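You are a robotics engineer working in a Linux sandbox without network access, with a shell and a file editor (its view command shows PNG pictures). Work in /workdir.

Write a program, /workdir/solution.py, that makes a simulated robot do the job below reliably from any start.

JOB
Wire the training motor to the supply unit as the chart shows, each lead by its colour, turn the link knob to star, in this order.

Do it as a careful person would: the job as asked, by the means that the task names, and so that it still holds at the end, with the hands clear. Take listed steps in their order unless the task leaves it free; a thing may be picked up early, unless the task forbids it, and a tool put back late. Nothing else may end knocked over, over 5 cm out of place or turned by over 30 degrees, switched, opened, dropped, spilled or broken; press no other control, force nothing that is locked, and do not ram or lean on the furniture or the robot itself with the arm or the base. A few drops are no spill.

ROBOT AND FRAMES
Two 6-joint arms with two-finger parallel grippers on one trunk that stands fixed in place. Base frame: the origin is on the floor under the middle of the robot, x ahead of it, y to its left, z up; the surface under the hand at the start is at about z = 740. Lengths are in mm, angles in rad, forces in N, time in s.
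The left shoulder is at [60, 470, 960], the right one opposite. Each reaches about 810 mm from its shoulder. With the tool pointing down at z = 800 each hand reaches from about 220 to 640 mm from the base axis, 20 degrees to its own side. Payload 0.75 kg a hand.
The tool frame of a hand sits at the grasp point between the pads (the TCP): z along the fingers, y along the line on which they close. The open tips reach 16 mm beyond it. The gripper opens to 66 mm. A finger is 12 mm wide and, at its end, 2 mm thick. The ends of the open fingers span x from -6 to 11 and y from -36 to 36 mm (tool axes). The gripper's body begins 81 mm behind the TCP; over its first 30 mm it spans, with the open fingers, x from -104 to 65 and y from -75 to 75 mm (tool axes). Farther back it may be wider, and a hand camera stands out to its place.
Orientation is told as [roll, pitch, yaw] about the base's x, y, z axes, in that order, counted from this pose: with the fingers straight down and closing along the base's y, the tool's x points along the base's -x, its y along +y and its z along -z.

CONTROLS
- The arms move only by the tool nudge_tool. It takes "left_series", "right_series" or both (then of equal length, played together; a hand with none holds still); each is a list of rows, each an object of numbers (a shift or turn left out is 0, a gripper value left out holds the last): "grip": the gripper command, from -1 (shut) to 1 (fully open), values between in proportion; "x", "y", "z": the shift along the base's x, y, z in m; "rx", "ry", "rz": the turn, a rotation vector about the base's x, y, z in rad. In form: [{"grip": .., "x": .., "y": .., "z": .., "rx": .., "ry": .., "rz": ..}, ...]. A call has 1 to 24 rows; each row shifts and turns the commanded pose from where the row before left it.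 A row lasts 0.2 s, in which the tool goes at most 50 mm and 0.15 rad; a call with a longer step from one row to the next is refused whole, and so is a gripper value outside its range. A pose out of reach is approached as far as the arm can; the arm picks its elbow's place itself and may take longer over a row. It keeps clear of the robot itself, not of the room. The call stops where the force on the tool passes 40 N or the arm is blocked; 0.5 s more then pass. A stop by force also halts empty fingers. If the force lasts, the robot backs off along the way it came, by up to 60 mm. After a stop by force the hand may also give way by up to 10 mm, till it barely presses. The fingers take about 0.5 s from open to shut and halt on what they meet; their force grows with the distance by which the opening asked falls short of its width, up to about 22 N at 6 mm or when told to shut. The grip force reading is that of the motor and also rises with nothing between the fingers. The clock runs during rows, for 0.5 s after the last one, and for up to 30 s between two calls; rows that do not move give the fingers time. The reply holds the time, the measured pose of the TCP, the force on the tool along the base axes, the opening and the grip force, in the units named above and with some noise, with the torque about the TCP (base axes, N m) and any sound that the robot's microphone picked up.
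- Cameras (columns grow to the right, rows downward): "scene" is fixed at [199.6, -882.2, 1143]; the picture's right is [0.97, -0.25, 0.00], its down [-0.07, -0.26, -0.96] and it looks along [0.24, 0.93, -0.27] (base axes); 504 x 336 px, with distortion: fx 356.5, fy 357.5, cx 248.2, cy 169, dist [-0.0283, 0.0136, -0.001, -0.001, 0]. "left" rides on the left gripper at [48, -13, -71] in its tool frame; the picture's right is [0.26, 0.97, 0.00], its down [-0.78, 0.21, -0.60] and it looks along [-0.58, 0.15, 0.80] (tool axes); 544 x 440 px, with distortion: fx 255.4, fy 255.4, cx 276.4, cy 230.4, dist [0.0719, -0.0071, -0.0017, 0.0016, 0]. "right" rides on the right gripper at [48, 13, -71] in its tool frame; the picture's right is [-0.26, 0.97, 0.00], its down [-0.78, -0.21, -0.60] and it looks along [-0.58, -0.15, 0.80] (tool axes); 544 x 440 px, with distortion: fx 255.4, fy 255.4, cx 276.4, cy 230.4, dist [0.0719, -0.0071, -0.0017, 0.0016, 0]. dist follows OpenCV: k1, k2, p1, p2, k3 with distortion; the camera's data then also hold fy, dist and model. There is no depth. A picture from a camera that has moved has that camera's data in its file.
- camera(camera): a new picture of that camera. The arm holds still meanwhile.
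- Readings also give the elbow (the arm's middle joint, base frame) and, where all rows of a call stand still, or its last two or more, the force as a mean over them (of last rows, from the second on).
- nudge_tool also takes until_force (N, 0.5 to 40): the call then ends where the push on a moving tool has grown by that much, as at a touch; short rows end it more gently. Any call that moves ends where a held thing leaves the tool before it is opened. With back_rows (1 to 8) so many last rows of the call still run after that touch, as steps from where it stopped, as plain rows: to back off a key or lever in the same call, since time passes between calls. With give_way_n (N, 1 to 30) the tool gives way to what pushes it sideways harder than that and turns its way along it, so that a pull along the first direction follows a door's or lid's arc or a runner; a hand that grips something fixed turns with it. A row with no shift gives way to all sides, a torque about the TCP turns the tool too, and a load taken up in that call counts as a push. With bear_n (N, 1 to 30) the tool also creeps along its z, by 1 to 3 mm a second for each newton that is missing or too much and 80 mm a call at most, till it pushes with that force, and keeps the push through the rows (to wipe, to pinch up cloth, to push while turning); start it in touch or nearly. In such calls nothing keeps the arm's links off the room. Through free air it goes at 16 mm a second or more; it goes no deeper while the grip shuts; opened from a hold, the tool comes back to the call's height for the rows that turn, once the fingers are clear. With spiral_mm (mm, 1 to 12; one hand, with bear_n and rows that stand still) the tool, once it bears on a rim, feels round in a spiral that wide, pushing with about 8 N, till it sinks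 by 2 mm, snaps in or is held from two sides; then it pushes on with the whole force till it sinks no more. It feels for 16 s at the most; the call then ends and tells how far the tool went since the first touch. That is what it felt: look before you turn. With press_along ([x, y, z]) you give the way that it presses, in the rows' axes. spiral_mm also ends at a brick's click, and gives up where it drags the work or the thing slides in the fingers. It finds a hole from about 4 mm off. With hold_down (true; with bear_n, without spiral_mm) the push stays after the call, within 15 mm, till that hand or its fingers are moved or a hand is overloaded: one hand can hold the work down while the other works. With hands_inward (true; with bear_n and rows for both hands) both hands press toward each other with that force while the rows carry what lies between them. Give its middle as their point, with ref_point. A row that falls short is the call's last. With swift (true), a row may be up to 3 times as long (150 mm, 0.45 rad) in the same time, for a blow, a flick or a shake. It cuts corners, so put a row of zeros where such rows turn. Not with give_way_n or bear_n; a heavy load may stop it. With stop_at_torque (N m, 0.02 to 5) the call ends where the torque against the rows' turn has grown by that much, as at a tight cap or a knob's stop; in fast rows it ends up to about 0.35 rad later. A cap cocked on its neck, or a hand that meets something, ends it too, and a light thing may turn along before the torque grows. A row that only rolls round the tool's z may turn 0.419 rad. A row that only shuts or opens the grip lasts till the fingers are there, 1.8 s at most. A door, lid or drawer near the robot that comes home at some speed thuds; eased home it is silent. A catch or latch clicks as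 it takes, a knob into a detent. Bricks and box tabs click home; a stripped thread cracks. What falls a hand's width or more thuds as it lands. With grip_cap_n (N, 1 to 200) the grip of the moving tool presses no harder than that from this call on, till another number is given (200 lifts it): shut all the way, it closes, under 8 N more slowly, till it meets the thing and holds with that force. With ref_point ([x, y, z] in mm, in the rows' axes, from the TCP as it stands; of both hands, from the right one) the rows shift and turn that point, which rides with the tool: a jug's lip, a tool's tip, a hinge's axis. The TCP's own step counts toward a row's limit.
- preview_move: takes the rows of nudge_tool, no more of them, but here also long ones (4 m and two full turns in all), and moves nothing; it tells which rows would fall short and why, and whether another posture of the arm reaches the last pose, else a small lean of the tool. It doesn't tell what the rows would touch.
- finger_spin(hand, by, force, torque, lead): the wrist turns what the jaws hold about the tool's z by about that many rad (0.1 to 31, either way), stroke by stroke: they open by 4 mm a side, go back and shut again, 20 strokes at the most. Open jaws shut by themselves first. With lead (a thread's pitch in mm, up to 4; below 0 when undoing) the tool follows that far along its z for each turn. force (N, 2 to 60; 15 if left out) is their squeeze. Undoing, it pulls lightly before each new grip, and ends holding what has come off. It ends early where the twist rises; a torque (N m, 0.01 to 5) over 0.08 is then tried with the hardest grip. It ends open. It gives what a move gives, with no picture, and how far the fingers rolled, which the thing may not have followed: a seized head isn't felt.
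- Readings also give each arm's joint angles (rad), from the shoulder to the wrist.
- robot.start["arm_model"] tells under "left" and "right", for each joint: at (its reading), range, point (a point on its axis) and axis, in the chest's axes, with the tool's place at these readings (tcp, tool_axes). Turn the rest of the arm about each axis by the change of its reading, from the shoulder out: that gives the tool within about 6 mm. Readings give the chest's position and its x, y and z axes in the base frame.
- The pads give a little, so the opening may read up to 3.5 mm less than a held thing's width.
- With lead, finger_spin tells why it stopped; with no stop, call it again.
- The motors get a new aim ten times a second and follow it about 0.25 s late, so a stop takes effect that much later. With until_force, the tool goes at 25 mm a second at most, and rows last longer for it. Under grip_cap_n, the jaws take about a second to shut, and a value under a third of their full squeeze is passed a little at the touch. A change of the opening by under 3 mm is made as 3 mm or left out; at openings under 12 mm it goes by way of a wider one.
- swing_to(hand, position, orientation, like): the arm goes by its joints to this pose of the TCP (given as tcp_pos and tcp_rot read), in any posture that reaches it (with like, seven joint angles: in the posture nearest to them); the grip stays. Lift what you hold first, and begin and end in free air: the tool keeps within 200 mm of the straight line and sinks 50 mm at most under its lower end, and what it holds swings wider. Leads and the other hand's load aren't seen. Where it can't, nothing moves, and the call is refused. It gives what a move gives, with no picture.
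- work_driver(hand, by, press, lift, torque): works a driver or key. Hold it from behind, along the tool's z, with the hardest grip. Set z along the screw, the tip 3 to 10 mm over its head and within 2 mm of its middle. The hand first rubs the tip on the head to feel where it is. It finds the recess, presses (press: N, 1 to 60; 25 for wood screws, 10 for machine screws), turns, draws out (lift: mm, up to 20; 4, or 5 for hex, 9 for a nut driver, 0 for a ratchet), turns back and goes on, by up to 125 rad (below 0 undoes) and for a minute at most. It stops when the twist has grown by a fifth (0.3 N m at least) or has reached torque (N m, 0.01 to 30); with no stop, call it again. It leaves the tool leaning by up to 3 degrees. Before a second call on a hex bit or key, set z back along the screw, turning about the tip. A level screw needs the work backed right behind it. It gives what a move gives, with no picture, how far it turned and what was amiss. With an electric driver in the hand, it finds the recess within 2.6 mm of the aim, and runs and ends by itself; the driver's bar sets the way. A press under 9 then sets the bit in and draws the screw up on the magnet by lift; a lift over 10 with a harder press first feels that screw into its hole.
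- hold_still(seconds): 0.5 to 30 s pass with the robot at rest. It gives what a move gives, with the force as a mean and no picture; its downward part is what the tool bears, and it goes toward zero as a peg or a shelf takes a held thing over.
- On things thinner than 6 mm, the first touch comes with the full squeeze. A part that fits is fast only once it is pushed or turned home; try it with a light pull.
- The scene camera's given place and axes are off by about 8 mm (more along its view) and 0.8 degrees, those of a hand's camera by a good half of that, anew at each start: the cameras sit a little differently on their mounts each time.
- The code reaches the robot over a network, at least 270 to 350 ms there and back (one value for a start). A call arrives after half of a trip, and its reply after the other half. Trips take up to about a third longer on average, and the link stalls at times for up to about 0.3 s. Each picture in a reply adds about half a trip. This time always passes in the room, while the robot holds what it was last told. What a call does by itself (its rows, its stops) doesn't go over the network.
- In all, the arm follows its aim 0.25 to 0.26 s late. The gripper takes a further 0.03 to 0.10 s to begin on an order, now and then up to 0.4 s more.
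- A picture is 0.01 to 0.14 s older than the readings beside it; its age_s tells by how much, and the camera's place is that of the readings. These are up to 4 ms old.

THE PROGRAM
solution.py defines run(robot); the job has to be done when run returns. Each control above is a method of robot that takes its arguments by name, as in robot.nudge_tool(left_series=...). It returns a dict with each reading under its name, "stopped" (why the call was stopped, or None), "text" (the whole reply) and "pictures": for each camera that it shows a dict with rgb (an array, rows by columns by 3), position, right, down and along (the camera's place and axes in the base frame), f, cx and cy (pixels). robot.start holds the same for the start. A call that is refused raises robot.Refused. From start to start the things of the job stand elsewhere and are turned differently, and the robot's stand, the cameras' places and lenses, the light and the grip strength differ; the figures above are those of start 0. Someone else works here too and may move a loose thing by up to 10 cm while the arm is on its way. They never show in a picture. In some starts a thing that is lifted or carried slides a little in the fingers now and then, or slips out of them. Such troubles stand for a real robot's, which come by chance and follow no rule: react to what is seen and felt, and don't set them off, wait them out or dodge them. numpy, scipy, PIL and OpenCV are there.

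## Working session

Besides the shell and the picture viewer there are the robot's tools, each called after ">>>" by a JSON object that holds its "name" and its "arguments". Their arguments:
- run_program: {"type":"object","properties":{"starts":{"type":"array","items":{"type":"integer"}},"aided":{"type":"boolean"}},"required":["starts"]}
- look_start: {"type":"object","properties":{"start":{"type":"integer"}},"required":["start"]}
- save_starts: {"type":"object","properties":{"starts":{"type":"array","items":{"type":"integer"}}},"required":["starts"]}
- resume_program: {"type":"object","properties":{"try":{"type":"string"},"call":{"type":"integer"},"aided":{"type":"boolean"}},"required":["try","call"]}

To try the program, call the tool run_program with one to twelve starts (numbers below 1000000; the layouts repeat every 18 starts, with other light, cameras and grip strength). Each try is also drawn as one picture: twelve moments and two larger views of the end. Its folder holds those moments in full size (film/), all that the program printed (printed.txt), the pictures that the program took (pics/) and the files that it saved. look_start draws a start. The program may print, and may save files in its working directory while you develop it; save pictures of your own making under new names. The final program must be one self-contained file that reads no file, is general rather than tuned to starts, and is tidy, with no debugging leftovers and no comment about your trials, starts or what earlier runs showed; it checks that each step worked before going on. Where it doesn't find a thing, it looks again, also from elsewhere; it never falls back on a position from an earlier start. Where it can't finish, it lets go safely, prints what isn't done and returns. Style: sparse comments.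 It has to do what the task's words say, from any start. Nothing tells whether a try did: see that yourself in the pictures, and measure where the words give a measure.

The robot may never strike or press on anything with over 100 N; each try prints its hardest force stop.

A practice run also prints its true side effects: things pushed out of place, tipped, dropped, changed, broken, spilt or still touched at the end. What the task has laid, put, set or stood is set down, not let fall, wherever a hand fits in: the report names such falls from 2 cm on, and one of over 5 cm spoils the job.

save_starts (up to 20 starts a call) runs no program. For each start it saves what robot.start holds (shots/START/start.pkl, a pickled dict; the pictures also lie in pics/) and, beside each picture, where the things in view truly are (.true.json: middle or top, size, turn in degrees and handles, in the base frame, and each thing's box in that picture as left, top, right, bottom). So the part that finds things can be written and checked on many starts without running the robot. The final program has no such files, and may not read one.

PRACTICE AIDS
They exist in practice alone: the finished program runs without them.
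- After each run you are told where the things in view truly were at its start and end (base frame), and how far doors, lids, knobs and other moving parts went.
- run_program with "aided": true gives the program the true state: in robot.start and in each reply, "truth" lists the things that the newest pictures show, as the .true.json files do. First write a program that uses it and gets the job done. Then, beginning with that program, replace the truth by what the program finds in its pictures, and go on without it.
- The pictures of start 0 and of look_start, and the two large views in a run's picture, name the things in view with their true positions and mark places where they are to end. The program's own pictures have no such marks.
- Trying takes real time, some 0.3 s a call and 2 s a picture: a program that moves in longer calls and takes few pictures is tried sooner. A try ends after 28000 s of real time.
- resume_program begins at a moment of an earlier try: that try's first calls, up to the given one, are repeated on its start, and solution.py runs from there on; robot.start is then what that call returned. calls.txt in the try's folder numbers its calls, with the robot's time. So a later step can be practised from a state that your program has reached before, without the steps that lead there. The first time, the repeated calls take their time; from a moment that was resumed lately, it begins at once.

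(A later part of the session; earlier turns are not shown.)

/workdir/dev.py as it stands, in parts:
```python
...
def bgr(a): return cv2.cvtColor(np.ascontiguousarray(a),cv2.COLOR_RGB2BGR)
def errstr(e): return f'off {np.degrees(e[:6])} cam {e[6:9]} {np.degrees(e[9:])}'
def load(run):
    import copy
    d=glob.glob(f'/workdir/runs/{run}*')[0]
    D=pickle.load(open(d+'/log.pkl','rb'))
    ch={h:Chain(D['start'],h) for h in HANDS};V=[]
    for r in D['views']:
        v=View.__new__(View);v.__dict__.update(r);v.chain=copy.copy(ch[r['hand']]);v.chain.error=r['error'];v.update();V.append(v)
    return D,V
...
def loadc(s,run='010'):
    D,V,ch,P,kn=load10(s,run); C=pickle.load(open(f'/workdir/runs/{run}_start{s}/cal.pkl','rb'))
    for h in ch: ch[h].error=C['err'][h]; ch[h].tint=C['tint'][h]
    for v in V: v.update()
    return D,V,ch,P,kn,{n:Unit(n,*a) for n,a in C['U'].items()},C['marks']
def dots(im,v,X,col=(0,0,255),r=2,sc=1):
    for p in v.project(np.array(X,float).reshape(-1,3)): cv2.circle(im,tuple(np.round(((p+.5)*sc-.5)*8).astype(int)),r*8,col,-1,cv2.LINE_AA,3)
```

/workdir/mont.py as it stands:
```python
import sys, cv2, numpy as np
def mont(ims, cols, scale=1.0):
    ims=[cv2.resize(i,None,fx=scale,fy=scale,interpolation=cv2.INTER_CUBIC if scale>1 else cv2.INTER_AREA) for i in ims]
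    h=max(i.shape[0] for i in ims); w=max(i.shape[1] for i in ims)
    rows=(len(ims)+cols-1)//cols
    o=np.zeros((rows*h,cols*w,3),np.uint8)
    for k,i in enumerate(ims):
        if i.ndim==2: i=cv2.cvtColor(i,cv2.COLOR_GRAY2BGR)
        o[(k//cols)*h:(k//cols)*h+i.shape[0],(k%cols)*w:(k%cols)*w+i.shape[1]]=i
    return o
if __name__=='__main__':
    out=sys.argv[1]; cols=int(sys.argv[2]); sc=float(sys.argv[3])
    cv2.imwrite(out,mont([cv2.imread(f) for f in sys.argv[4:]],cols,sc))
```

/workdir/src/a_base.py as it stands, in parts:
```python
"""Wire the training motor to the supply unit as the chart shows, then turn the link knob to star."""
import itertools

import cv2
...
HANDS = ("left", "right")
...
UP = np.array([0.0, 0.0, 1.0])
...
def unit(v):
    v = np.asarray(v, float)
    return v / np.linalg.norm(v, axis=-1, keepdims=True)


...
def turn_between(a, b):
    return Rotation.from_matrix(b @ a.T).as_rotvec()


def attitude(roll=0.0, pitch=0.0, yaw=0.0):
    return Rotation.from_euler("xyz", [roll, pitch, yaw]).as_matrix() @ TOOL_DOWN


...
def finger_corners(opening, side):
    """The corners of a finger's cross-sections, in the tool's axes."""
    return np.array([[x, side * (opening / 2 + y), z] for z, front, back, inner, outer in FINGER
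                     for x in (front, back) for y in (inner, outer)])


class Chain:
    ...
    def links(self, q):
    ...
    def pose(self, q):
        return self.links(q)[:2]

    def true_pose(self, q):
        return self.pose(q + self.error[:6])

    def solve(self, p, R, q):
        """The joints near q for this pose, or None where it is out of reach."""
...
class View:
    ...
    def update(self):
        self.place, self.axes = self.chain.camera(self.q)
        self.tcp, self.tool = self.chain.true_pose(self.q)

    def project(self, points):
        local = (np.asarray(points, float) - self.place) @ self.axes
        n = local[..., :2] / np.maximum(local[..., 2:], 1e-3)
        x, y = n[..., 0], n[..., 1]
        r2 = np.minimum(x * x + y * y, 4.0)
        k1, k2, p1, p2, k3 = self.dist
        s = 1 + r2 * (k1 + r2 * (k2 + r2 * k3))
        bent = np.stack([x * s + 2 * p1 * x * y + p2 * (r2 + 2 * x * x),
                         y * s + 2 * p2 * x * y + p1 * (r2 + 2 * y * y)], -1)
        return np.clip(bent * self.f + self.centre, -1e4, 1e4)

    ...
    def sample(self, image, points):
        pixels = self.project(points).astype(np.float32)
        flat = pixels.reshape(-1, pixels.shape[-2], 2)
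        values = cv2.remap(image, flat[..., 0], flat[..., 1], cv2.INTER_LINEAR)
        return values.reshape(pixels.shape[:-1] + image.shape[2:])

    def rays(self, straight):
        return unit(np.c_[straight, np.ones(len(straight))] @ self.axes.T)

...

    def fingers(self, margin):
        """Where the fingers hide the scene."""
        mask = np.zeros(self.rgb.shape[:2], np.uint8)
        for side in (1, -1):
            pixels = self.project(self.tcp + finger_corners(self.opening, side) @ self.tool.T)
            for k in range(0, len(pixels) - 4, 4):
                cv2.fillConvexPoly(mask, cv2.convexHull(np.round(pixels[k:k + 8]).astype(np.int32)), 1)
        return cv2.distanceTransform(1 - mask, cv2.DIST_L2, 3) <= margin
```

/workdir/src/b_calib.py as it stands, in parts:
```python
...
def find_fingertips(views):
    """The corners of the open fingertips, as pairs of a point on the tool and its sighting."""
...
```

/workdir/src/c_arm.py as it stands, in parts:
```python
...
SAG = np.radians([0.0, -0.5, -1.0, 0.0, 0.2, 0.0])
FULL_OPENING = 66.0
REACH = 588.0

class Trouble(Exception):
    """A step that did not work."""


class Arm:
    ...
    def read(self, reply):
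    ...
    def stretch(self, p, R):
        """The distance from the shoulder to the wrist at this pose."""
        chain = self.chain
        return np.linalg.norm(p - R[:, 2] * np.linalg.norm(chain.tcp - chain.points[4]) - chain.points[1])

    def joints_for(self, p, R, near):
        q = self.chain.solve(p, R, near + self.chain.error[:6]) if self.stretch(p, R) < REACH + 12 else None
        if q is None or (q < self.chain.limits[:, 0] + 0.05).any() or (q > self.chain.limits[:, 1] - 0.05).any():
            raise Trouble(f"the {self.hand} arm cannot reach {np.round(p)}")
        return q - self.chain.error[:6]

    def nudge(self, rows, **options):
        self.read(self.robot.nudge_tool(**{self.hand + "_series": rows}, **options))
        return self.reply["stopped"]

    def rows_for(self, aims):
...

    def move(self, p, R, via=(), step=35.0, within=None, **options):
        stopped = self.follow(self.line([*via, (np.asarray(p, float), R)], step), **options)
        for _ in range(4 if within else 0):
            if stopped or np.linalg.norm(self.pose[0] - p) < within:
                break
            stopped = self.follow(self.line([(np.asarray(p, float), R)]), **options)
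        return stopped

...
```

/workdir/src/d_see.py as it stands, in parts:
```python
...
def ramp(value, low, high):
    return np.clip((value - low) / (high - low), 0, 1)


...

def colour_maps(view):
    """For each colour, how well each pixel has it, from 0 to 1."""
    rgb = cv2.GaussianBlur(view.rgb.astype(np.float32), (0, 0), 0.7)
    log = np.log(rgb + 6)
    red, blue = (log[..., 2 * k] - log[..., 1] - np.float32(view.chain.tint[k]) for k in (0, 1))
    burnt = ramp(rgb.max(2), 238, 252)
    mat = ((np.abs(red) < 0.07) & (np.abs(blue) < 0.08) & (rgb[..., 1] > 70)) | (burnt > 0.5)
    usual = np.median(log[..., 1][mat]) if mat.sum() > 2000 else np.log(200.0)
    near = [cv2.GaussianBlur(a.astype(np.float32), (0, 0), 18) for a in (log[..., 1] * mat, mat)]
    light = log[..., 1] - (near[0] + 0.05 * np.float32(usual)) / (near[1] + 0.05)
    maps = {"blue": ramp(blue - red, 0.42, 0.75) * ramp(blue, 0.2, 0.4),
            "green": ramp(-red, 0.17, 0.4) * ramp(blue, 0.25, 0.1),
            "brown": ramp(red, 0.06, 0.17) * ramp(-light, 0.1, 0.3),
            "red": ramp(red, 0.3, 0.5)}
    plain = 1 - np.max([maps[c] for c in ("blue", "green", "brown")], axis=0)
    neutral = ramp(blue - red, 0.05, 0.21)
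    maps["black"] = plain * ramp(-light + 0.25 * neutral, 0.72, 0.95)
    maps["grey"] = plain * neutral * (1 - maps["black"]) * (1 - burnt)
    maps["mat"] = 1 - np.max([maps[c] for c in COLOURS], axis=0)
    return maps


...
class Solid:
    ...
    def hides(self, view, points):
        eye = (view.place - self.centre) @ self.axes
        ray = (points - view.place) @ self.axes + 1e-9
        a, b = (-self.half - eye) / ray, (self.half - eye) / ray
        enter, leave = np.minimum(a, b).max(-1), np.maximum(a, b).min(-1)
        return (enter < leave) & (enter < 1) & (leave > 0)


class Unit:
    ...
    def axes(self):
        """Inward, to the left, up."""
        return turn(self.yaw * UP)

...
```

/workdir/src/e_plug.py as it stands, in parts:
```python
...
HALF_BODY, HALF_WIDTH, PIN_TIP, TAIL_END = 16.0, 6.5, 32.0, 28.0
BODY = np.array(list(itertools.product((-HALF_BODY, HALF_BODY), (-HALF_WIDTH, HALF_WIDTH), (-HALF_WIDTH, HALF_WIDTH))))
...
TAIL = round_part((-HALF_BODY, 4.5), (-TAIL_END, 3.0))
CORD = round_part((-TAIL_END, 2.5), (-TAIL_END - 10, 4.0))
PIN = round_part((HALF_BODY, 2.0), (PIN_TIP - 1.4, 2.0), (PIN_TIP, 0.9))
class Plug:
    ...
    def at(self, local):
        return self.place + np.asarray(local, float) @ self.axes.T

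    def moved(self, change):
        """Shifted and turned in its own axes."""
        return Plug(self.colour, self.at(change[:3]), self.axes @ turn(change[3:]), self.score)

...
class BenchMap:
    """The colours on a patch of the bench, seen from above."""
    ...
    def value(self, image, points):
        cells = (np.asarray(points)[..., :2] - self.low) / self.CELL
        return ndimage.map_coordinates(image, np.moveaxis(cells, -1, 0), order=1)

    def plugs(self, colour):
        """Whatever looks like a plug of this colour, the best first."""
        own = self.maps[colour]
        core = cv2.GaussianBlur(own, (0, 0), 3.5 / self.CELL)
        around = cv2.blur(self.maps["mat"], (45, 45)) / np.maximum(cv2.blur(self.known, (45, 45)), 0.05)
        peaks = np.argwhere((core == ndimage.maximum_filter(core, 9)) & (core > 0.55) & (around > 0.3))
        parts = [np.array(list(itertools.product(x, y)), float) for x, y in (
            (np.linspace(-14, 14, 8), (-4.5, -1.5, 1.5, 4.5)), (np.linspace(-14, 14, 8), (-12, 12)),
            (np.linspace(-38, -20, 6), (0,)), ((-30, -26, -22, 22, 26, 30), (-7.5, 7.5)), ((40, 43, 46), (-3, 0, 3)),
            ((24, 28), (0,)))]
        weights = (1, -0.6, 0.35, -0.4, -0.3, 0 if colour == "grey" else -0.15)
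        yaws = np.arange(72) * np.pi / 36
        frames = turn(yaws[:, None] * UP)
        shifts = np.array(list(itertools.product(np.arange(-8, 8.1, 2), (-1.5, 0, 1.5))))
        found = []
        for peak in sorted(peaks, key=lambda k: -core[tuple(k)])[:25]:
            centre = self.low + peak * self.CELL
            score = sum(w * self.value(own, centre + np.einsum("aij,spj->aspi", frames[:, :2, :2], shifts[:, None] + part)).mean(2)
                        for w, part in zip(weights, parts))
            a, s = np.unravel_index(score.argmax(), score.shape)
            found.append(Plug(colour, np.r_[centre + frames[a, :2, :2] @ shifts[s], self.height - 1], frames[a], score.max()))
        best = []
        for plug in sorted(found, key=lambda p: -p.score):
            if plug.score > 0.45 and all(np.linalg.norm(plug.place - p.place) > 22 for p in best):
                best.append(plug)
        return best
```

View /workdir/v/a.png

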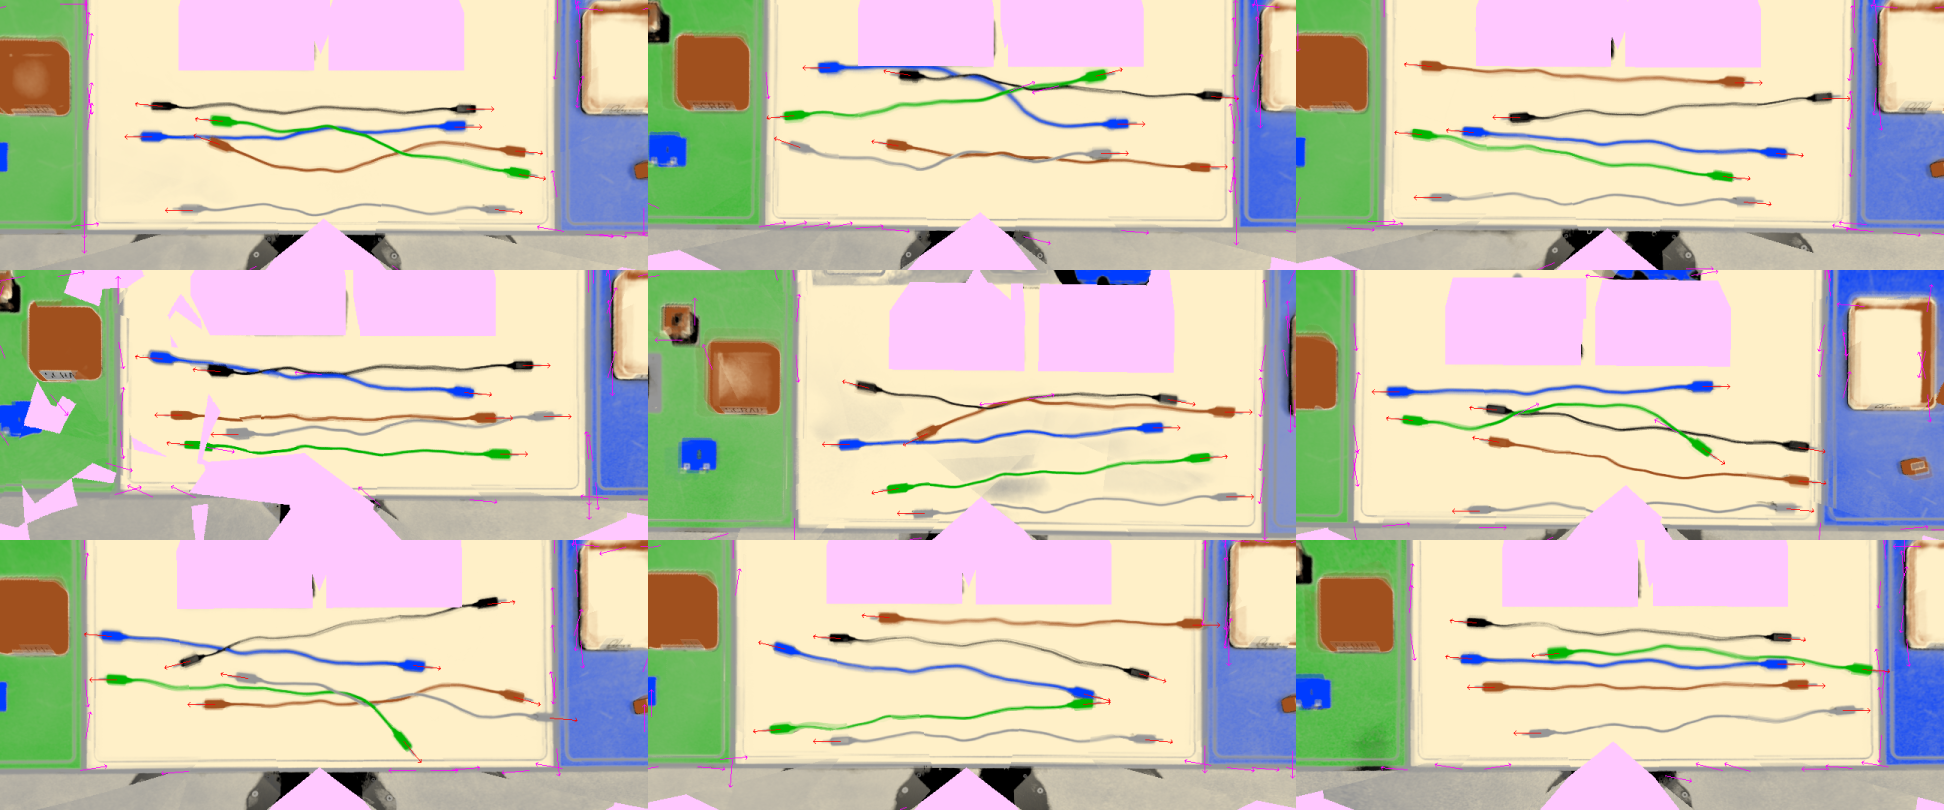

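```bash
cd /workdir; python - <<'E'
s=open('/workdir/src/e_plug.py').read()
s=s.replace('''        best = []
        for plug in sorted(found, key=lambda p: -p.score):
            if plug.score > 0.45 and all(np.linalg.norm(plug.place - p.place) > 22 for p in best):
                best.append(plug)
        return best
''','''            found[-1].score *= 0.5 + 0.5 * self.cord(found[-1])
        best = []
        for plug in sorted(found, key=lambda p: -p.score):
            if plug.score > 0.5 and all(np.linalg.norm(plug.place - p.place) > 22 for p in best):
                best.append(plug)
        return best

    def cord(self, plug):
        """How plainly a thin cord of its colour runs over the mat from the plug's tail, from 0 to 1."""
        run = np.arange(0, 45, 3.0)
        start, first, second = np.array(list(itertools.product(np.linspace(-0.3, 0.3, 7), *[np.linspace(-0.04, 0.04, 9)] * 2))).T
        heading = start[:, None] + first[:, None] * np.minimum(run, 21) + second[:, None] * np.maximum(run - 21, 0)
        along = np.dstack([-np.cos(heading), np.sin(heading), 0 * heading]) @ plug.axes.T
        line, aside = plug.at([-TAIL_END, 0, 0]) + 3 * np.cumsum(along, 1), 7 * np.cross(UP, along)
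        own, mat = self.maps[plug.colour], self.maps["mat"]
        beside = np.maximum(*(self.value(own, line + k * aside) for k in (1, -1)))
        on_mat = np.maximum(*(self.value(mat, line + k * aside) for k in (1, -1)))
        seen = self.value(self.known, line)
        plain = ramp(self.value(own, line) - beside, 0.1, 0.5) * on_mat
        return float(np.max((plain * seen + 0.5 * (1 - seen)).mean(1)))


def outline(plug, view):
    """Points on the plug's visible edges, in its own axes, with their normals in the picture and their kind."""
    parts = {"body": BODY, "tail": TAIL, "pin": PIN, "cord": CORD}
    pixels = {name: view.project(plug.at(part)).astype(np.float32) for name, part in parts.items()}
    hulls = {name: cv2.convexHull(p, returnPoints=False)[:, 0] for name, p in pixels.items()}
    points, normals, kinds = [], [], []
    for name in ("body", "tail", "pin"):
        others = [pixels[other][hulls[other]] for other in parts if other != name]
        for i, j in zip(hulls[name], np.roll(hulls[name], -1)):
            a, b = pixels[name][i], pixels[name][j]
            n = int(np.clip(np.round(np.linalg.norm(b - a) / 2), 1, 40))
            normal = unit([b[1] - a[1], a[0] - b[0] + 1e-9])
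            normal *= np.sign(normal @ (a - pixels[name].mean(0)))
            for share in (np.arange(n) + 0.5) / n:
                if all(cv2.pointPolygonTest(o, tuple(map(float, a + share * (b - a))), True) < -1.5 for o in others):
                    points.append(parts[name][i] + share * (parts[name][j] - parts[name][i]))
                    normals.append(normal)
                    kinds.append(name)
    return np.array(points), np.array(normals), np.array(kinds)


class EdgeFinder:
    """How well the edges in a picture bear out a plug's outline."""
    OFFSETS = np.arange(-16, 16.01, 0.5)

    def __init__(self, view, colour, solids):
        self.view, self.solids, maps = view, solids, colour_maps(view)
        self.own = maps[colour] + {"black": 0.6 * maps["grey"], "grey": 0.4 * maps["black"]}.get(colour, 0)
        self.image = np.sqrt(cv2.GaussianBlur(view.rgb.astype(np.float32), (0, 0), 0.6))
        self.free = np.pad(~view.fingers(3)[2:-2, 2:-2], 2).astype(np.float32)

    def profiles(self, plug):
        """Across each outline point: the strength of edges, and how the point moves with the plug."""
        local, normals, kinds = outline(plug, self.view)
        points = plug.at(local)
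        keep = self.view.sample(self.free, points) > 0.99
        for solid in self.solids:
            keep &= ~solid.hides(self.view, points)
        if keep.sum() < 8:
            return np.zeros((0, len(self.OFFSETS))), np.zeros((0, 6)), kinds[:0]
        local, normals, kinds, pixels = local[keep], normals[keep], kinds[keep], self.view.project(points[keep])
        lines = (pixels[:, None] + self.OFFSETS[:, None] * normals[:, None]).astype(np.float32)
        image, own, free = (cv2.remap(a, lines[..., 0], lines[..., 1], cv2.INTER_LINEAR) for a in (self.image, self.own, self.free))
        slope = np.linalg.norm(ndimage.gaussian_filter1d(image, 1.2, axis=1, order=1), axis=2) * (free > 0.99)
        own = np.pad(ndimage.uniform_filter1d(own, 4, axis=1), ((0, 0), (4, 4)), mode="edge")
        fitting = np.where(kinds[:, None] == "pin", 0.7 * (1 - 0.8 * own[:, 8:]), 0.15 + 0.85 * ramp(own[:, :-8] - own[:, 8:], 0, 0.7))
        moves = [self.view.project(plug.moved(d).at(local)) - pixels for d in 1e-3 * np.eye(6)]
        return fitting * slope / (slope + 0.5), np.einsum("kni,ni->nk", moves, normals) / 1e-3, kinds


def fit_plug(plug, views, spread, solids=(), search=None):
    """The pose near the given one that fits the pictures; its score is the share of the outline that is borne out."""
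    finders, start, change = [EdgeFinder(v, plug.colour, solids) for v in views], plug, np.zeros(6)
    offsets, prior = EdgeFinder.OFFSETS, np.diag(np.array(spread, float) ** -2)
    for window in (None,) * 2 * (search is not None) + (3.0, 2.0, 1.5, 1.2, 1.2):
        strength, J, kinds = (np.concatenate(a) for a in zip(*(f.profiles(plug) for f in finders)))
        if len(J) < 25:
            return Plug(plug.colour, start.place, start.axes)
        if window is None:
            index = np.clip(np.round(2 * ((search - change) @ J.T - offsets[0])).astype(int), 0, len(offsets) - 1)
            gain = ndimage.gaussian_filter1d(strength, 1.5, axis=1)[np.arange(len(J)), index].sum(1)
            change = search[np.argmax(gain - 0.25 * np.sum(search ** 2 * np.diag(prior), 1))]
        else:
            near = strength * np.exp(-0.5 * (offsets / window) ** 2)
            peak = offsets[near.argmax(1)]
            weight = (strength * (np.abs(offsets - peak[:, None]) <= 1.5)) ** 4
            miss, sure = weight @ offsets / (weight.sum(1) + 1e-12), near.max(1)
            weight = sure / (1 + (miss / (0.6 * window)) ** 2)
            change = change + np.linalg.solve((J.T * weight) @ J + prior, (J.T * weight) @ miss - prior @ change)
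        plug = start.moved(change)
    plug.score = float(np.mean(((sure > 0.15) & (np.abs(miss) < 1.5))[kinds != "pin"]))
    return plug
''')
open('/workdir/src/e_plug.py','w').write(s)
E
cat >> dev.py <<'E'
CC=dict(brown=(30,80,160),black=(0,0,0),grey=(150,150,150),blue=(255,60,0),green=(0,180,0),mat=(200,240,255))
def draw_map(m):
    im=sum(m.maps[c][...,None]*np.array(CC[c]) for c in CC)/np.maximum(sum(m.maps.values()),1e-3)[...,None]+(1-m.known[...,None])*[255,200,255]
    return np.ascontiguousarray(np.clip(im,0,255).astype(np.uint8))
def crop(v,plug,txt='',r=60,sc=2,more=()):
    im=cv2.resize(bgr(v.rgb),None,fx=sc,fy=sc,interpolation=cv2.INTER_CUBIC)
    for p,col in list(more)+[(plug,(0,0,255))]:
        L=outline(p,v)[0]
        if len(L):
            for q in v.project(p.at(L)):
                x,y=np.round((q+.5)*sc-.5).astype(int)
                if 0<=y<im.shape[0] and 0<=x<im.shape[1]: im[y,x]=col
    c=np.clip(v.project(plug.place),0,[543,439]); im=cv2.getRectSubPix(im,(2*r*sc,2*r*sc),tuple(map(float,np.round(c*sc)+.5)))
    cv2.putText(im,txt,(2,12),0,.42,(255,0,255),1); return im
E
cat > t22.py <<'E'
exec(open('dev.py').read())
ims=[]
for s in map(int,sys.argv[2:]):
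    D,V,ch,P,kn,U,M=loadc(s); S=[v for v in V if v.tag in('survey',)]; sol=[u.solid(5) for u in U.values()]; h=U['motor'].middle[2]-48+7.5
    m=BenchMap(S,sol,(190,-540),(640,540),h); out=''; good=[]
    for c in COLOURS:
        bad=0
        for p in m.plugs(c):
            d=min((np.linalg.norm((q-8*e-p.place)[:2]),e@p.axes[:,0]) for n,q,e in P if n==c)
            if d[0]<16 and d[1]>.9: out+=f'{p.score:.2f} '; good.append(p)
            else: bad=max(bad,p.score)
        out+=f'({bad:.2f}) | '
    print(s,out); out=''
    for v in V:
        if v.tag.startswith('plug'):
            c=v.tag.split()[1]; p0=min([p for p in good if p.colour==c],key=lambda p:np.linalg.norm(p.place-v.tcp))
            m=BenchMap([v],sol,p0.place[:2]-90,p0.place[:2]+90,h); ps=m.plugs(c)
            p=fit_plug(ps[0] if ps else p0,[v],[3,3,3,.1,.1,.15],[u.solid() for u in U.values()])
            out+=f"{ps[0].score if ps else 0:.2f}/{p.score:.2f} "
            ims.append(crop(v,p,f"{s} {p.score:.2f} z{p.place[2]-h+1:.1f} p{np.degrees(p.axes[2,0]):.0f} r{np.degrees(p.axes[2,1]):.0f}",48))
    print('   ',out)
cv2.imwrite(sys.argv[1],mont(ims,10,1))
E
export OMP_NUM_THREADS=1; python t22.py v/a.png 1 4 5 6 7 > v/o1.txt 2>&1 & python t22.py v/b.png 0 2 3 8 > v/o2.txt 2>&1; wait; cat v/o1.txt v/o2.txt; grep -v view runs/010_start3/log.txt
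```

```text
1 1.32 1.31 (0.00) | 1.20 1.16 (0.63) | 1.29 1.23 (0.96) | 1.31 1.25 (0.00) | 1.27 1.26 (0.83) | 
    0.75/1.00 1.09/0.16 0.75/0.99 0.79/0.99 0.84/0.93 0.67/0.16 0.74/0.65 0.93/0.98 0.88/1.00 
4 1.31 1.29 (0.80) | 1.08 0.95 (0.65) | 1.28 1.25 (0.90) | 1.33 1.30 (0.00) | 1.34 1.32 (0.00) | 
    0.82/0.96 0.82/0.91 1.01/0.35 0.83/0.98 0.84/1.00 1.01/0.94 0.00/0.97 0.97/0.87 0.94/0.97 0.97/0.97 
5 1.33 1.32 (0.82) | 1.18 0.80 (0.57) | 1.17 1.13 (0.86) | 1.33 1.30 (0.00) | 1.33 1.33 (0.77) | 
    0.79/1.00 0.51/0.82 0.83/0.46 0.75/1.00 0.88/0.98 0.00/1.00 0.00/0.98 1.06/0.12 0.00/1.00 
6 1.33 1.28 (0.96) | 1.21 1.06 (0.68) | 1.30 0.82 (0.98) | 1.29 1.26 (0.00) | 1.33 1.33 (0.00) | 
    0.88/0.99 0.87/0.95 0.87/0.91 0.91/0.99 0.88/0.99 0.81/1.00 0.00/0.99 1.00/0.11 0.88/0.99 
7 1.29 1.24 (0.80) | 1.12 1.05 (0.61) | 1.30 1.20 (0.86) | 1.31 1.27 (0.00) | 1.32 1.22 (0.00) | 
    0.79/0.98 0.75/0.93 0.92/0.40 0.84/0.98 0.83/0.98 0.87/0.86 0.00/0.96 0.91/0.32 0.79/0.87 0.86/0.91 
0 1.32 1.32 (0.67) | 1.21 1.13 (0.52) | 1.27 1.22 (0.95) | 1.33 1.29 (0.00) | 1.32 1.29 (0.00) | 
    0.84/0.81 0.88/0.99 0.90/0.38 0.87/1.00 0.87/1.00 0.84/0.92 0.00/0.97 0.87/0.06 0.81/0.89 0.88/0.97 
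2 1.30 1.29 (0.87) | 1.18 0.99 (0.61) | 1.27 1.25 (0.92) | 1.33 1.28 (0.00) | 1.33 1.26 (0.00) | 
    0.75/0.98 0.68/0.93 0.76/0.33 0.79/0.95 0.80/0.94 0.74/0.93 0.00/0.98 0.87/0.30 0.96/0.98 0.97/0.96 
3 1.34 1.18 (0.54) | 1.27 1.24 (0.57) | 1.33 1.26 (0.86) | 1.33 1.27 (0.73) | 1.35 1.06 (0.00) | 
    0.00/0.00 0.00/0.00 0.00/0.00 0.00/0.00 0.00/0.00 0.79/1.00 0.62/0.95 1.15/0.14 0.79/0.99 0.81/0.93 
8 1.32 1.31 (0.00) | 1.15 0.97 (0.67) | 1.33 1.26 (0.69) | 1.29 1.27 (0.00) | 1.33 1.27 (0.00) | 
    0.84/1.00 0.79/0.90 0.89/0.31 0.84/1.00 0.82/0.89 0.82/0.94 0.00/0.78 1.18/0.23 0.83/0.97 0.87/0.88 
[48] [ 94  58 123   0   0  79 222 152 162 121 205   0   0  45   0  11  21 109 141 150  20 111] 5.69
```

View /workdir/v/a.png

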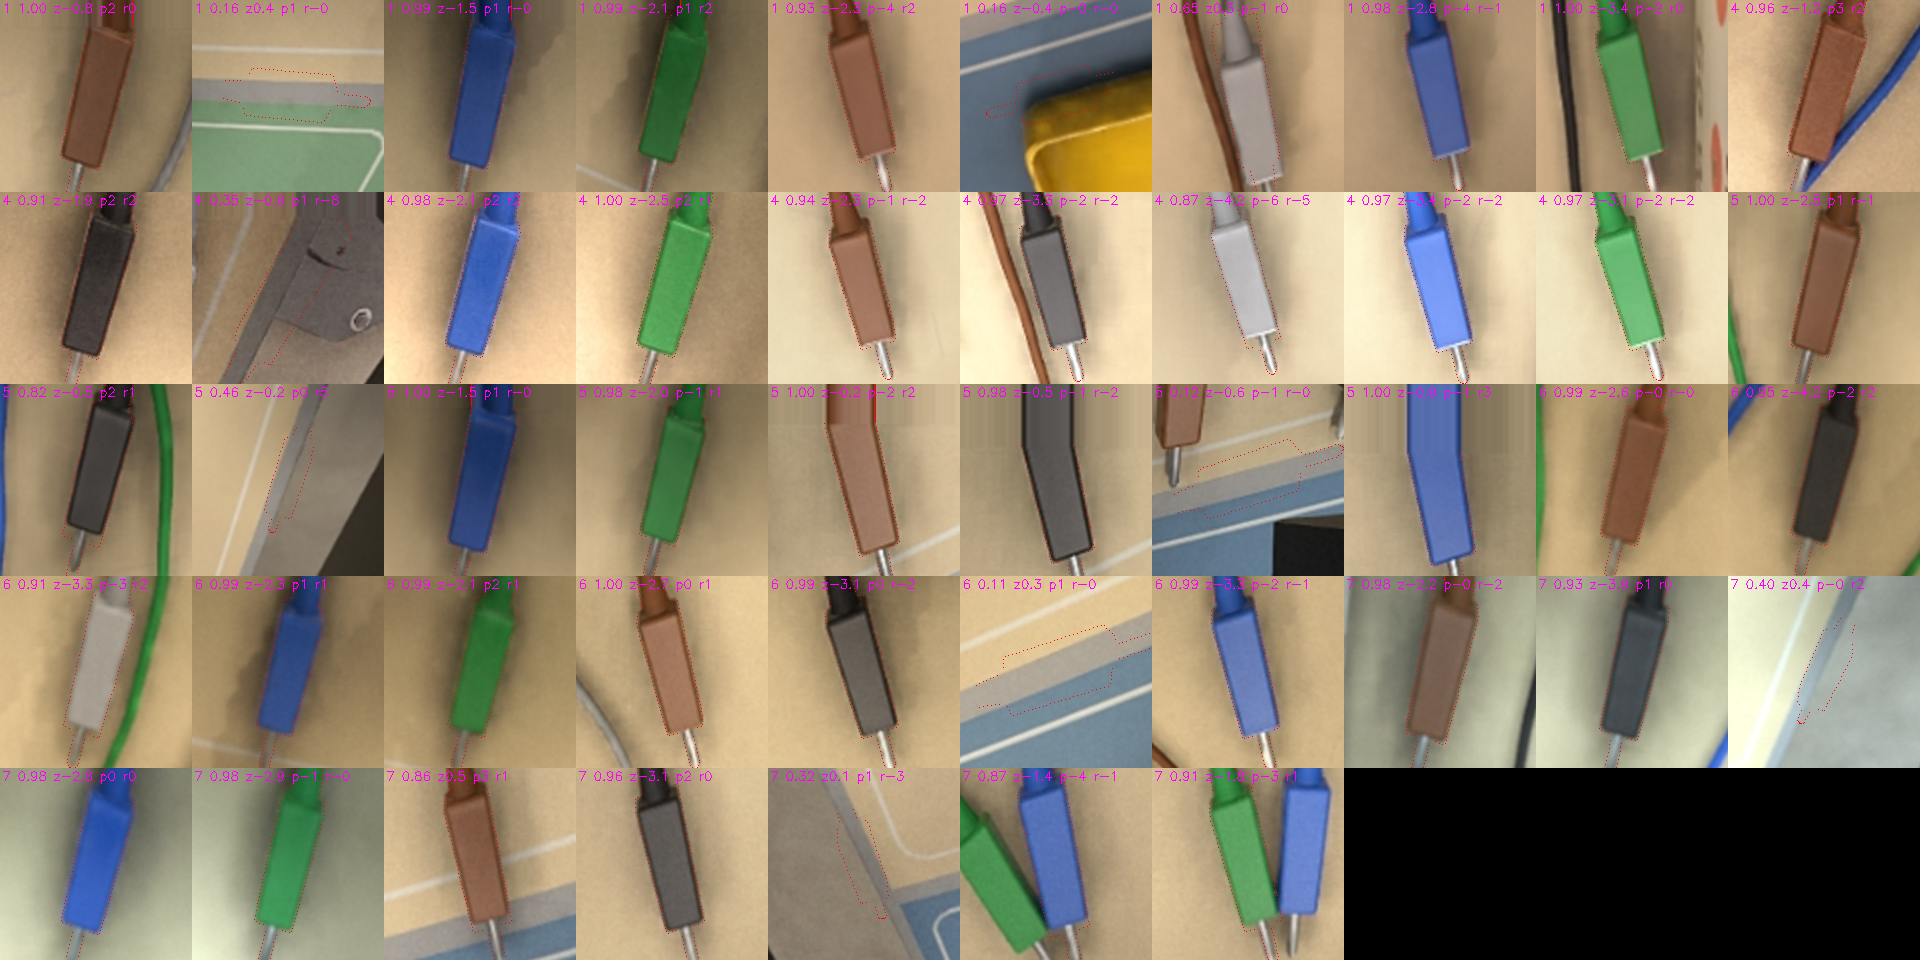

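```bash
cd /workdir; cat > t23.py <<'E'
exec(open('dev.py').read())
D,V,ch,P,kn,U,M=loadc(3)
print([errstr(c.error) for c in ch.values()],[c.tint for c in ch.values()]); print([errstr(e) for e in D['err'].values()])
vs=[v for v in V if v.hand=='left']
print([v.opening for v in vs]); ims=[]
for v in vs[:1]+vs[6:7]+vs[-1:]:
    im=bgr(v.rgb); cv2.drawContours(im,cv2.findContours(v.fingers(0).astype(np.uint8),cv2.RETR_LIST,1)[0],-1,(0,0,255),1); ims.append(im)
    for c,sp in find_fingertips(vs): dots(im,v,v.place+100*v.rays(sp[None])[0],(0,255,0))
cv2.imwrite('v/a.png',mont(ims,3,1))
E
python t23.py
```

```text
['off [-0.1  -0.02 -0.06  1.12 -1.77  3.91] cam [-5.04  1.62  2.86] [ 0.01  0.26 -0.45]', 'off [ 1.09  0.06 -0.11 -3.83 -0.91 -1.21] cam [-4.12 -0.03  4.67] [ 0.48 -0.2   0.1 ]'] [array([ 0.09, -0.24]), array([ 0.1 , -0.25])]
['off [-0.17 -0.02  0.02  1.12 -1.81  4.16] cam [-5.47  2.59  3.02] [ 0.01  0.27 -0.18]', 'off [ 1.04  0.2  -0.27 -3.81 -0.95 -1.11] cam [-3.87  0.67  5.53] [ 0.47 -0.17 -0.07]']
[66.0, 66.0, 66.0, 66.0, 66.0, 66.0, 66.0, 66.0, 66.0, 66.0, 66.0, 66.0, 66.0, 66.0, 66.0, 66.0, 66.0, 66.0, 66.0, 66.0]
```

View /workdir/v/a.png

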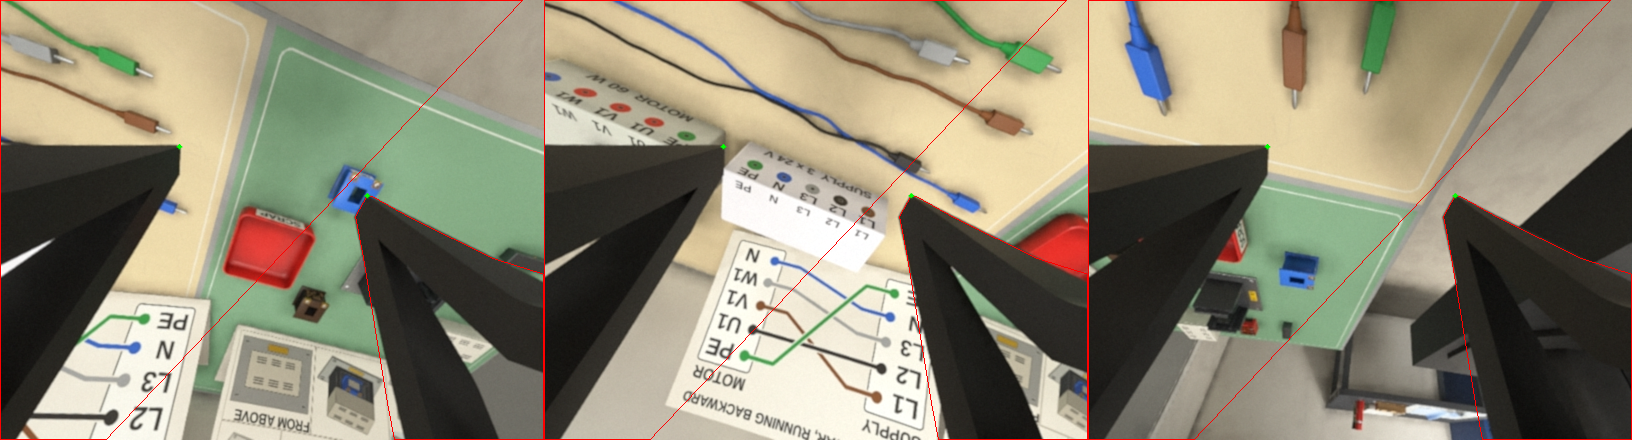

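```bash
cd /workdir; python - <<'E'
s=open('/workdir/src/a_base.py').read()
s=s.replace('''        n = local[..., :2] / np.maximum(local[..., 2:], 1e-3)
        x, y = n[..., 0], n[..., 1]
        r2 = np.minimum(x * x + y * y, 4.0)
''','''        depth = np.maximum(local[..., 2], np.hypot(local[..., 0], local[..., 1]) / 2.5)
        x, y = local[..., 0] / depth, local[..., 1] / depth
        r2 = x * x + y * y
''').replace("return np.clip(bent * self.f + self.centre, -1e4, 1e4)","return bent * self.f + self.centre").replace("import itertools\n","import functools\nimport itertools\n")
s=s.replace('''    def fingers(self, margin):
        """Where the fingers hide the scene."""
        mask''','''    def fingers(self, margin):
        """Where the fingers hide the scene."""
        return self.finger_distance <= margin

    def measure_fingers(self):
        mask''').replace("return cv2.distanceTransform(1 - mask, cv2.DIST_L2, 3) <= margin","return np.minimum(cv2.distanceTransform(1 - mask, cv2.DIST_L2, 3), 255).astype(np.uint8)")
s=s.replace('''        self.tcp, self.tool = self.chain.true_pose(self.q)
''','''        self.tcp, self.tool = self.chain.true_pose(self.q)
        self.finger_distance = self.measure_fingers()
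''')
open('/workdir/src/a_base.py','w').write(s)

s=open('/workdir/src/d_see.py').read()
s=s.replace("def colour_maps(view):","@functools.lru_cache(maxsize=12)\ndef colour_maps(view):")
s=s.replace('''    maps["grey"] = plain * neutral * (1 - maps["black"]) * (1 - burnt)
''','''    maps["grey"] = plain * neutral * (1 - maps["black"]) * (1 - burnt) * (1 - cv2.dilate(maps["blue"], np.ones((5, 5))))
''')
open('/workdir/src/d_see.py','w').write(s)

s=open('/workdir/src/e_plug.py').read()
s=s.replace("on_mat = np.maximum(*(self.value(mat, line + k * aside) for k in (1, -1)))","on_mat = 0.3 + 0.7 * np.minimum(*(self.value(mat, line + k * aside) for k in (1, -1)))")
s=s.replace('''            return np.zeros((0, len(self.OFFSETS))), np.zeros((0, 6)), kinds[:0]
''','''            return (np.zeros((0, len(self.OFFSETS))),) * 2 + (np.zeros((0, 6)), kinds[:0])
''')
s=s.replace('''        fitting = np.where(kinds[:, None] == "pin", 0.7 * (1 - 0.8 * own[:, 8:]), 0.15 + 0.85 * ramp(own[:, :-8] - own[:, 8:], 0, 0.7))
''','''        inner, outer, edge = own[:, :-8], own[:, 8:], slope / (slope + 0.5)
        fitting = np.where(kinds[:, None] == "pin", 0.7 * (1 - 0.8 * outer), 0.1 + 0.2 * inner + 0.7 * ramp(inner - outer, 0, 0.7))
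''').replace("return fitting * slope / (slope + 0.5), np.einsum","return fitting * edge, edge * ramp(inner, 0.1, 0.5), np.einsum")
s=s.replace("strength, J, kinds = (","strength, plain, J, kinds = (")
s=s.replace('''    plug.score = float(np.mean(((sure > 0.15) & (np.abs(miss) < 1.5))[kinds != "pin"]))
''','''    borne = (plain[np.arange(len(J)), near.argmax(1)] > 0.2) & (np.abs(miss) < 1.5)
    plug.score = float(np.mean(borne[kinds != "pin"]))
''').replace('"""Across each outline point: the strength of edges, and how the point moves with the plug."""','"""Across each outline point: edges of the right kind, edges of any kind, and how the point moves with the plug."""')
open('/workdir/src/e_plug.py','w').write(s)

s=open('/workdir/src/c_arm.py').read()
s=s.replace('''FULL_OPENING = 66.0''','''STIFFNESS = np.array([90.0, 170.0, 200.0, 45.0, 130.0, 30.0])
FULL_OPENING = 66.0''')
s=s.replace('''class Trouble(Exception):''','''def edge_points(corners):
    """Points along the edges of a solid that is given by its cross-sections, four corners each."""
    rings = np.reshape(corners, (-1, 4, 3))[:, [0, 1, 3, 2]]
    edges = [(a, b) for ring in rings for a, b in zip(ring, np.roll(ring, 1, 0))]
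    edges += [(a, b) for low, high in zip(rings, rings[1:]) for a, b in zip(low, high)]
    return np.vstack([np.linspace(a, b, int(np.linalg.norm(b - a) / 7) + 2) for a, b in edges])


@functools.lru_cache
def hand_shape(opening):
    """Points on the fingers, their rail, the camera and the gripper's housing, in the tool's axes."""
    blocks = (((-105, -78), (-38, 22), (-75, 75)), ((-95, -66), (36, 66), (-30, 30)), ((-135, -83), (-110, -38), (-40, 40)))
    parts = [finger_corners(opening, side) for side in (1, -1)]
    parts += [[(x, y, z) for z, x, y in itertools.product(*block)] for block in blocks]
    return np.vstack([edge_points(part) for part in parts])


class Trouble(Exception):''')
s=s.replace('''    def nudge(self, rows''','''    def posture(self, p, R):
        """The joints for a pose anywhere in reach, with the elbow up."""
        offset = p - self.chain.points[1]
        near = np.array([-self.side * np.arctan2(offset[1], offset[0]), 0.3, 1.2, 0, 1.5, 0])
        near[5] = np.angle(np.exp(1j * turn_between(self.chain.pose(near)[1], R) @ self.chain.links(near)[3][5]))
        return self.joints_for(p, R, near)

    def reaches(self, p, R):
        try:
            return self.stretch(p, R) <= REACH and self.posture(p, R) is not None
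        except Trouble:
            return False

    def nudge(self, rows''')
s=s.replace('''    def move(self, p, R''','''    def sweep(self, start, goal):
        """Joint positions that take the tool straight between two postures and turn it as the joints allow."""
        (p0, R0), (p1, R1) = self.chain.true_pose(start), self.chain.true_pose(goal)
        n = int(max(np.linalg.norm(p1 - p0) / 44, np.abs(goal - start).max() / 0.13, np.linalg.norm(turn_between(R0, R1)) / 0.13)) + 1
        path = []
        for share in np.arange(1, n + 1) / n:
            q = start + share * (goal - start)
            p, R = p0 + share * (p1 - p0), self.chain.true_pose(q)[1]
            path.append(self.joints_for(p, R, q) if self.stretch(p, R) < REACH + 10 else q)
        return path

    def press(self, point, way, forces):
        """Pushes a point on the tool along a line with each force in turn; yields how far it has gone."""
        (p0, R), q0 = self.pose, self.q
        aim = q0 + SAG + self.play
        try:
            for force in forces:
                q = self.joints_for(p0 + ((self.pose[0] - p0) @ way + 0.7 * np.sign(force)) * way, R, self.q)
                p, _, points, axes = self.chain.links(q + self.chain.error[:6])
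                torque = np.cross(axes, p + R @ point - points) @ way * force / 1000
                new = q + SAG + self.play + torque / STIFFNESS
                stopped = self.nudge(self.rows_for(np.linspace(aim, new, 4)))
                aim = self.q + SAG if stopped else new
                yield (self.pose[0] - p0) @ way
                if stopped:
                    break
        finally:
            self.nudge(self.rows_for(np.linspace(aim, self.q + SAG, 4)))
            self.play = np.zeros(6)

    def move(self, p, R''')
open('/workdir/src/c_arm.py','w').write(s)
E
cat > t24.py <<'E'
exec(open('dev.py').read())
S=pickle.load(open('shots/0/start.pkl','rb'))
class R_: start=S
for h in HANDS:
    a=Arm(R_,h); s=a.side
    for p in [(300,430,1020),(480,-40,800),(240,100,760),(240,460,760),(520,300,760)]:
        p=np.array(p)*[1,s,1.]; out=''
        for yaw in np.radians([-180,-135,-90,-45,0,45,90,135]):
            R=attitude(0,-.26,yaw*s)
            try: q=a.posture(p,R); out+=f'{q[5]:.2f}/{q[3]:.1f} '
            except Trouble: out+='X '
        print(h,p,out)
E
python t24.py
```

```text
left [ 300.  430. 1020.] X -2.36/0.2 -1.66/0.3 -0.81/0.2 0.22/-0.1 1.19/-0.2 1.96/-0.2 2.63/-0.1 
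left [480. -40. 800.] X X X X X X X X 
left [240. 100. 760.] -2.31/0.3 -1.68/0.4 -0.80/0.3 0.61/-0.3 1.57/-0.4 2.22/-0.3 2.80/-0.1 -2.89/0.1 
left [240. 460. 760.] X -2.77/0.3 -2.48/0.7 -2.48/1.5 -0.07/0.1 2.44/-1.4 2.51/-0.6 2.81/-0.3 
left [520. 300. 760.] -2.85/0.1 -2.21/0.2 -1.54/0.3 -0.65/0.2 0.54/-0.2 1.47/-0.3 2.15/-0.3 2.79/-0.1 
right [ 300. -430. 1020.] X -2.36/0.2 -1.66/0.3 -0.81/0.2 0.22/-0.1 1.19/-0.2 1.96/-0.2 2.63/-0.1 
right [480.  40. 800.] X X X X X X X X 
right [ 240. -100.  760.] -2.31/0.3 -1.68/0.4 -0.80/0.3 0.61/-0.3 1.57/-0.4 2.22/-0.3 2.80/-0.1 -2.89/0.1 
right [ 240. -460.  760.] X -2.77/0.3 -2.48/0.7 -2.48/1.5 -0.06/0.1 2.45/-1.4 2.51/-0.6 2.81/-0.3 
right [ 520. -300.  760.] -2.85/0.1 -2.21/0.2 -1.54/0.3 -0.65/0.2 0.54/-0.2 1.47/-0.3 2.15/-0.3 2.79/-0.1 
```

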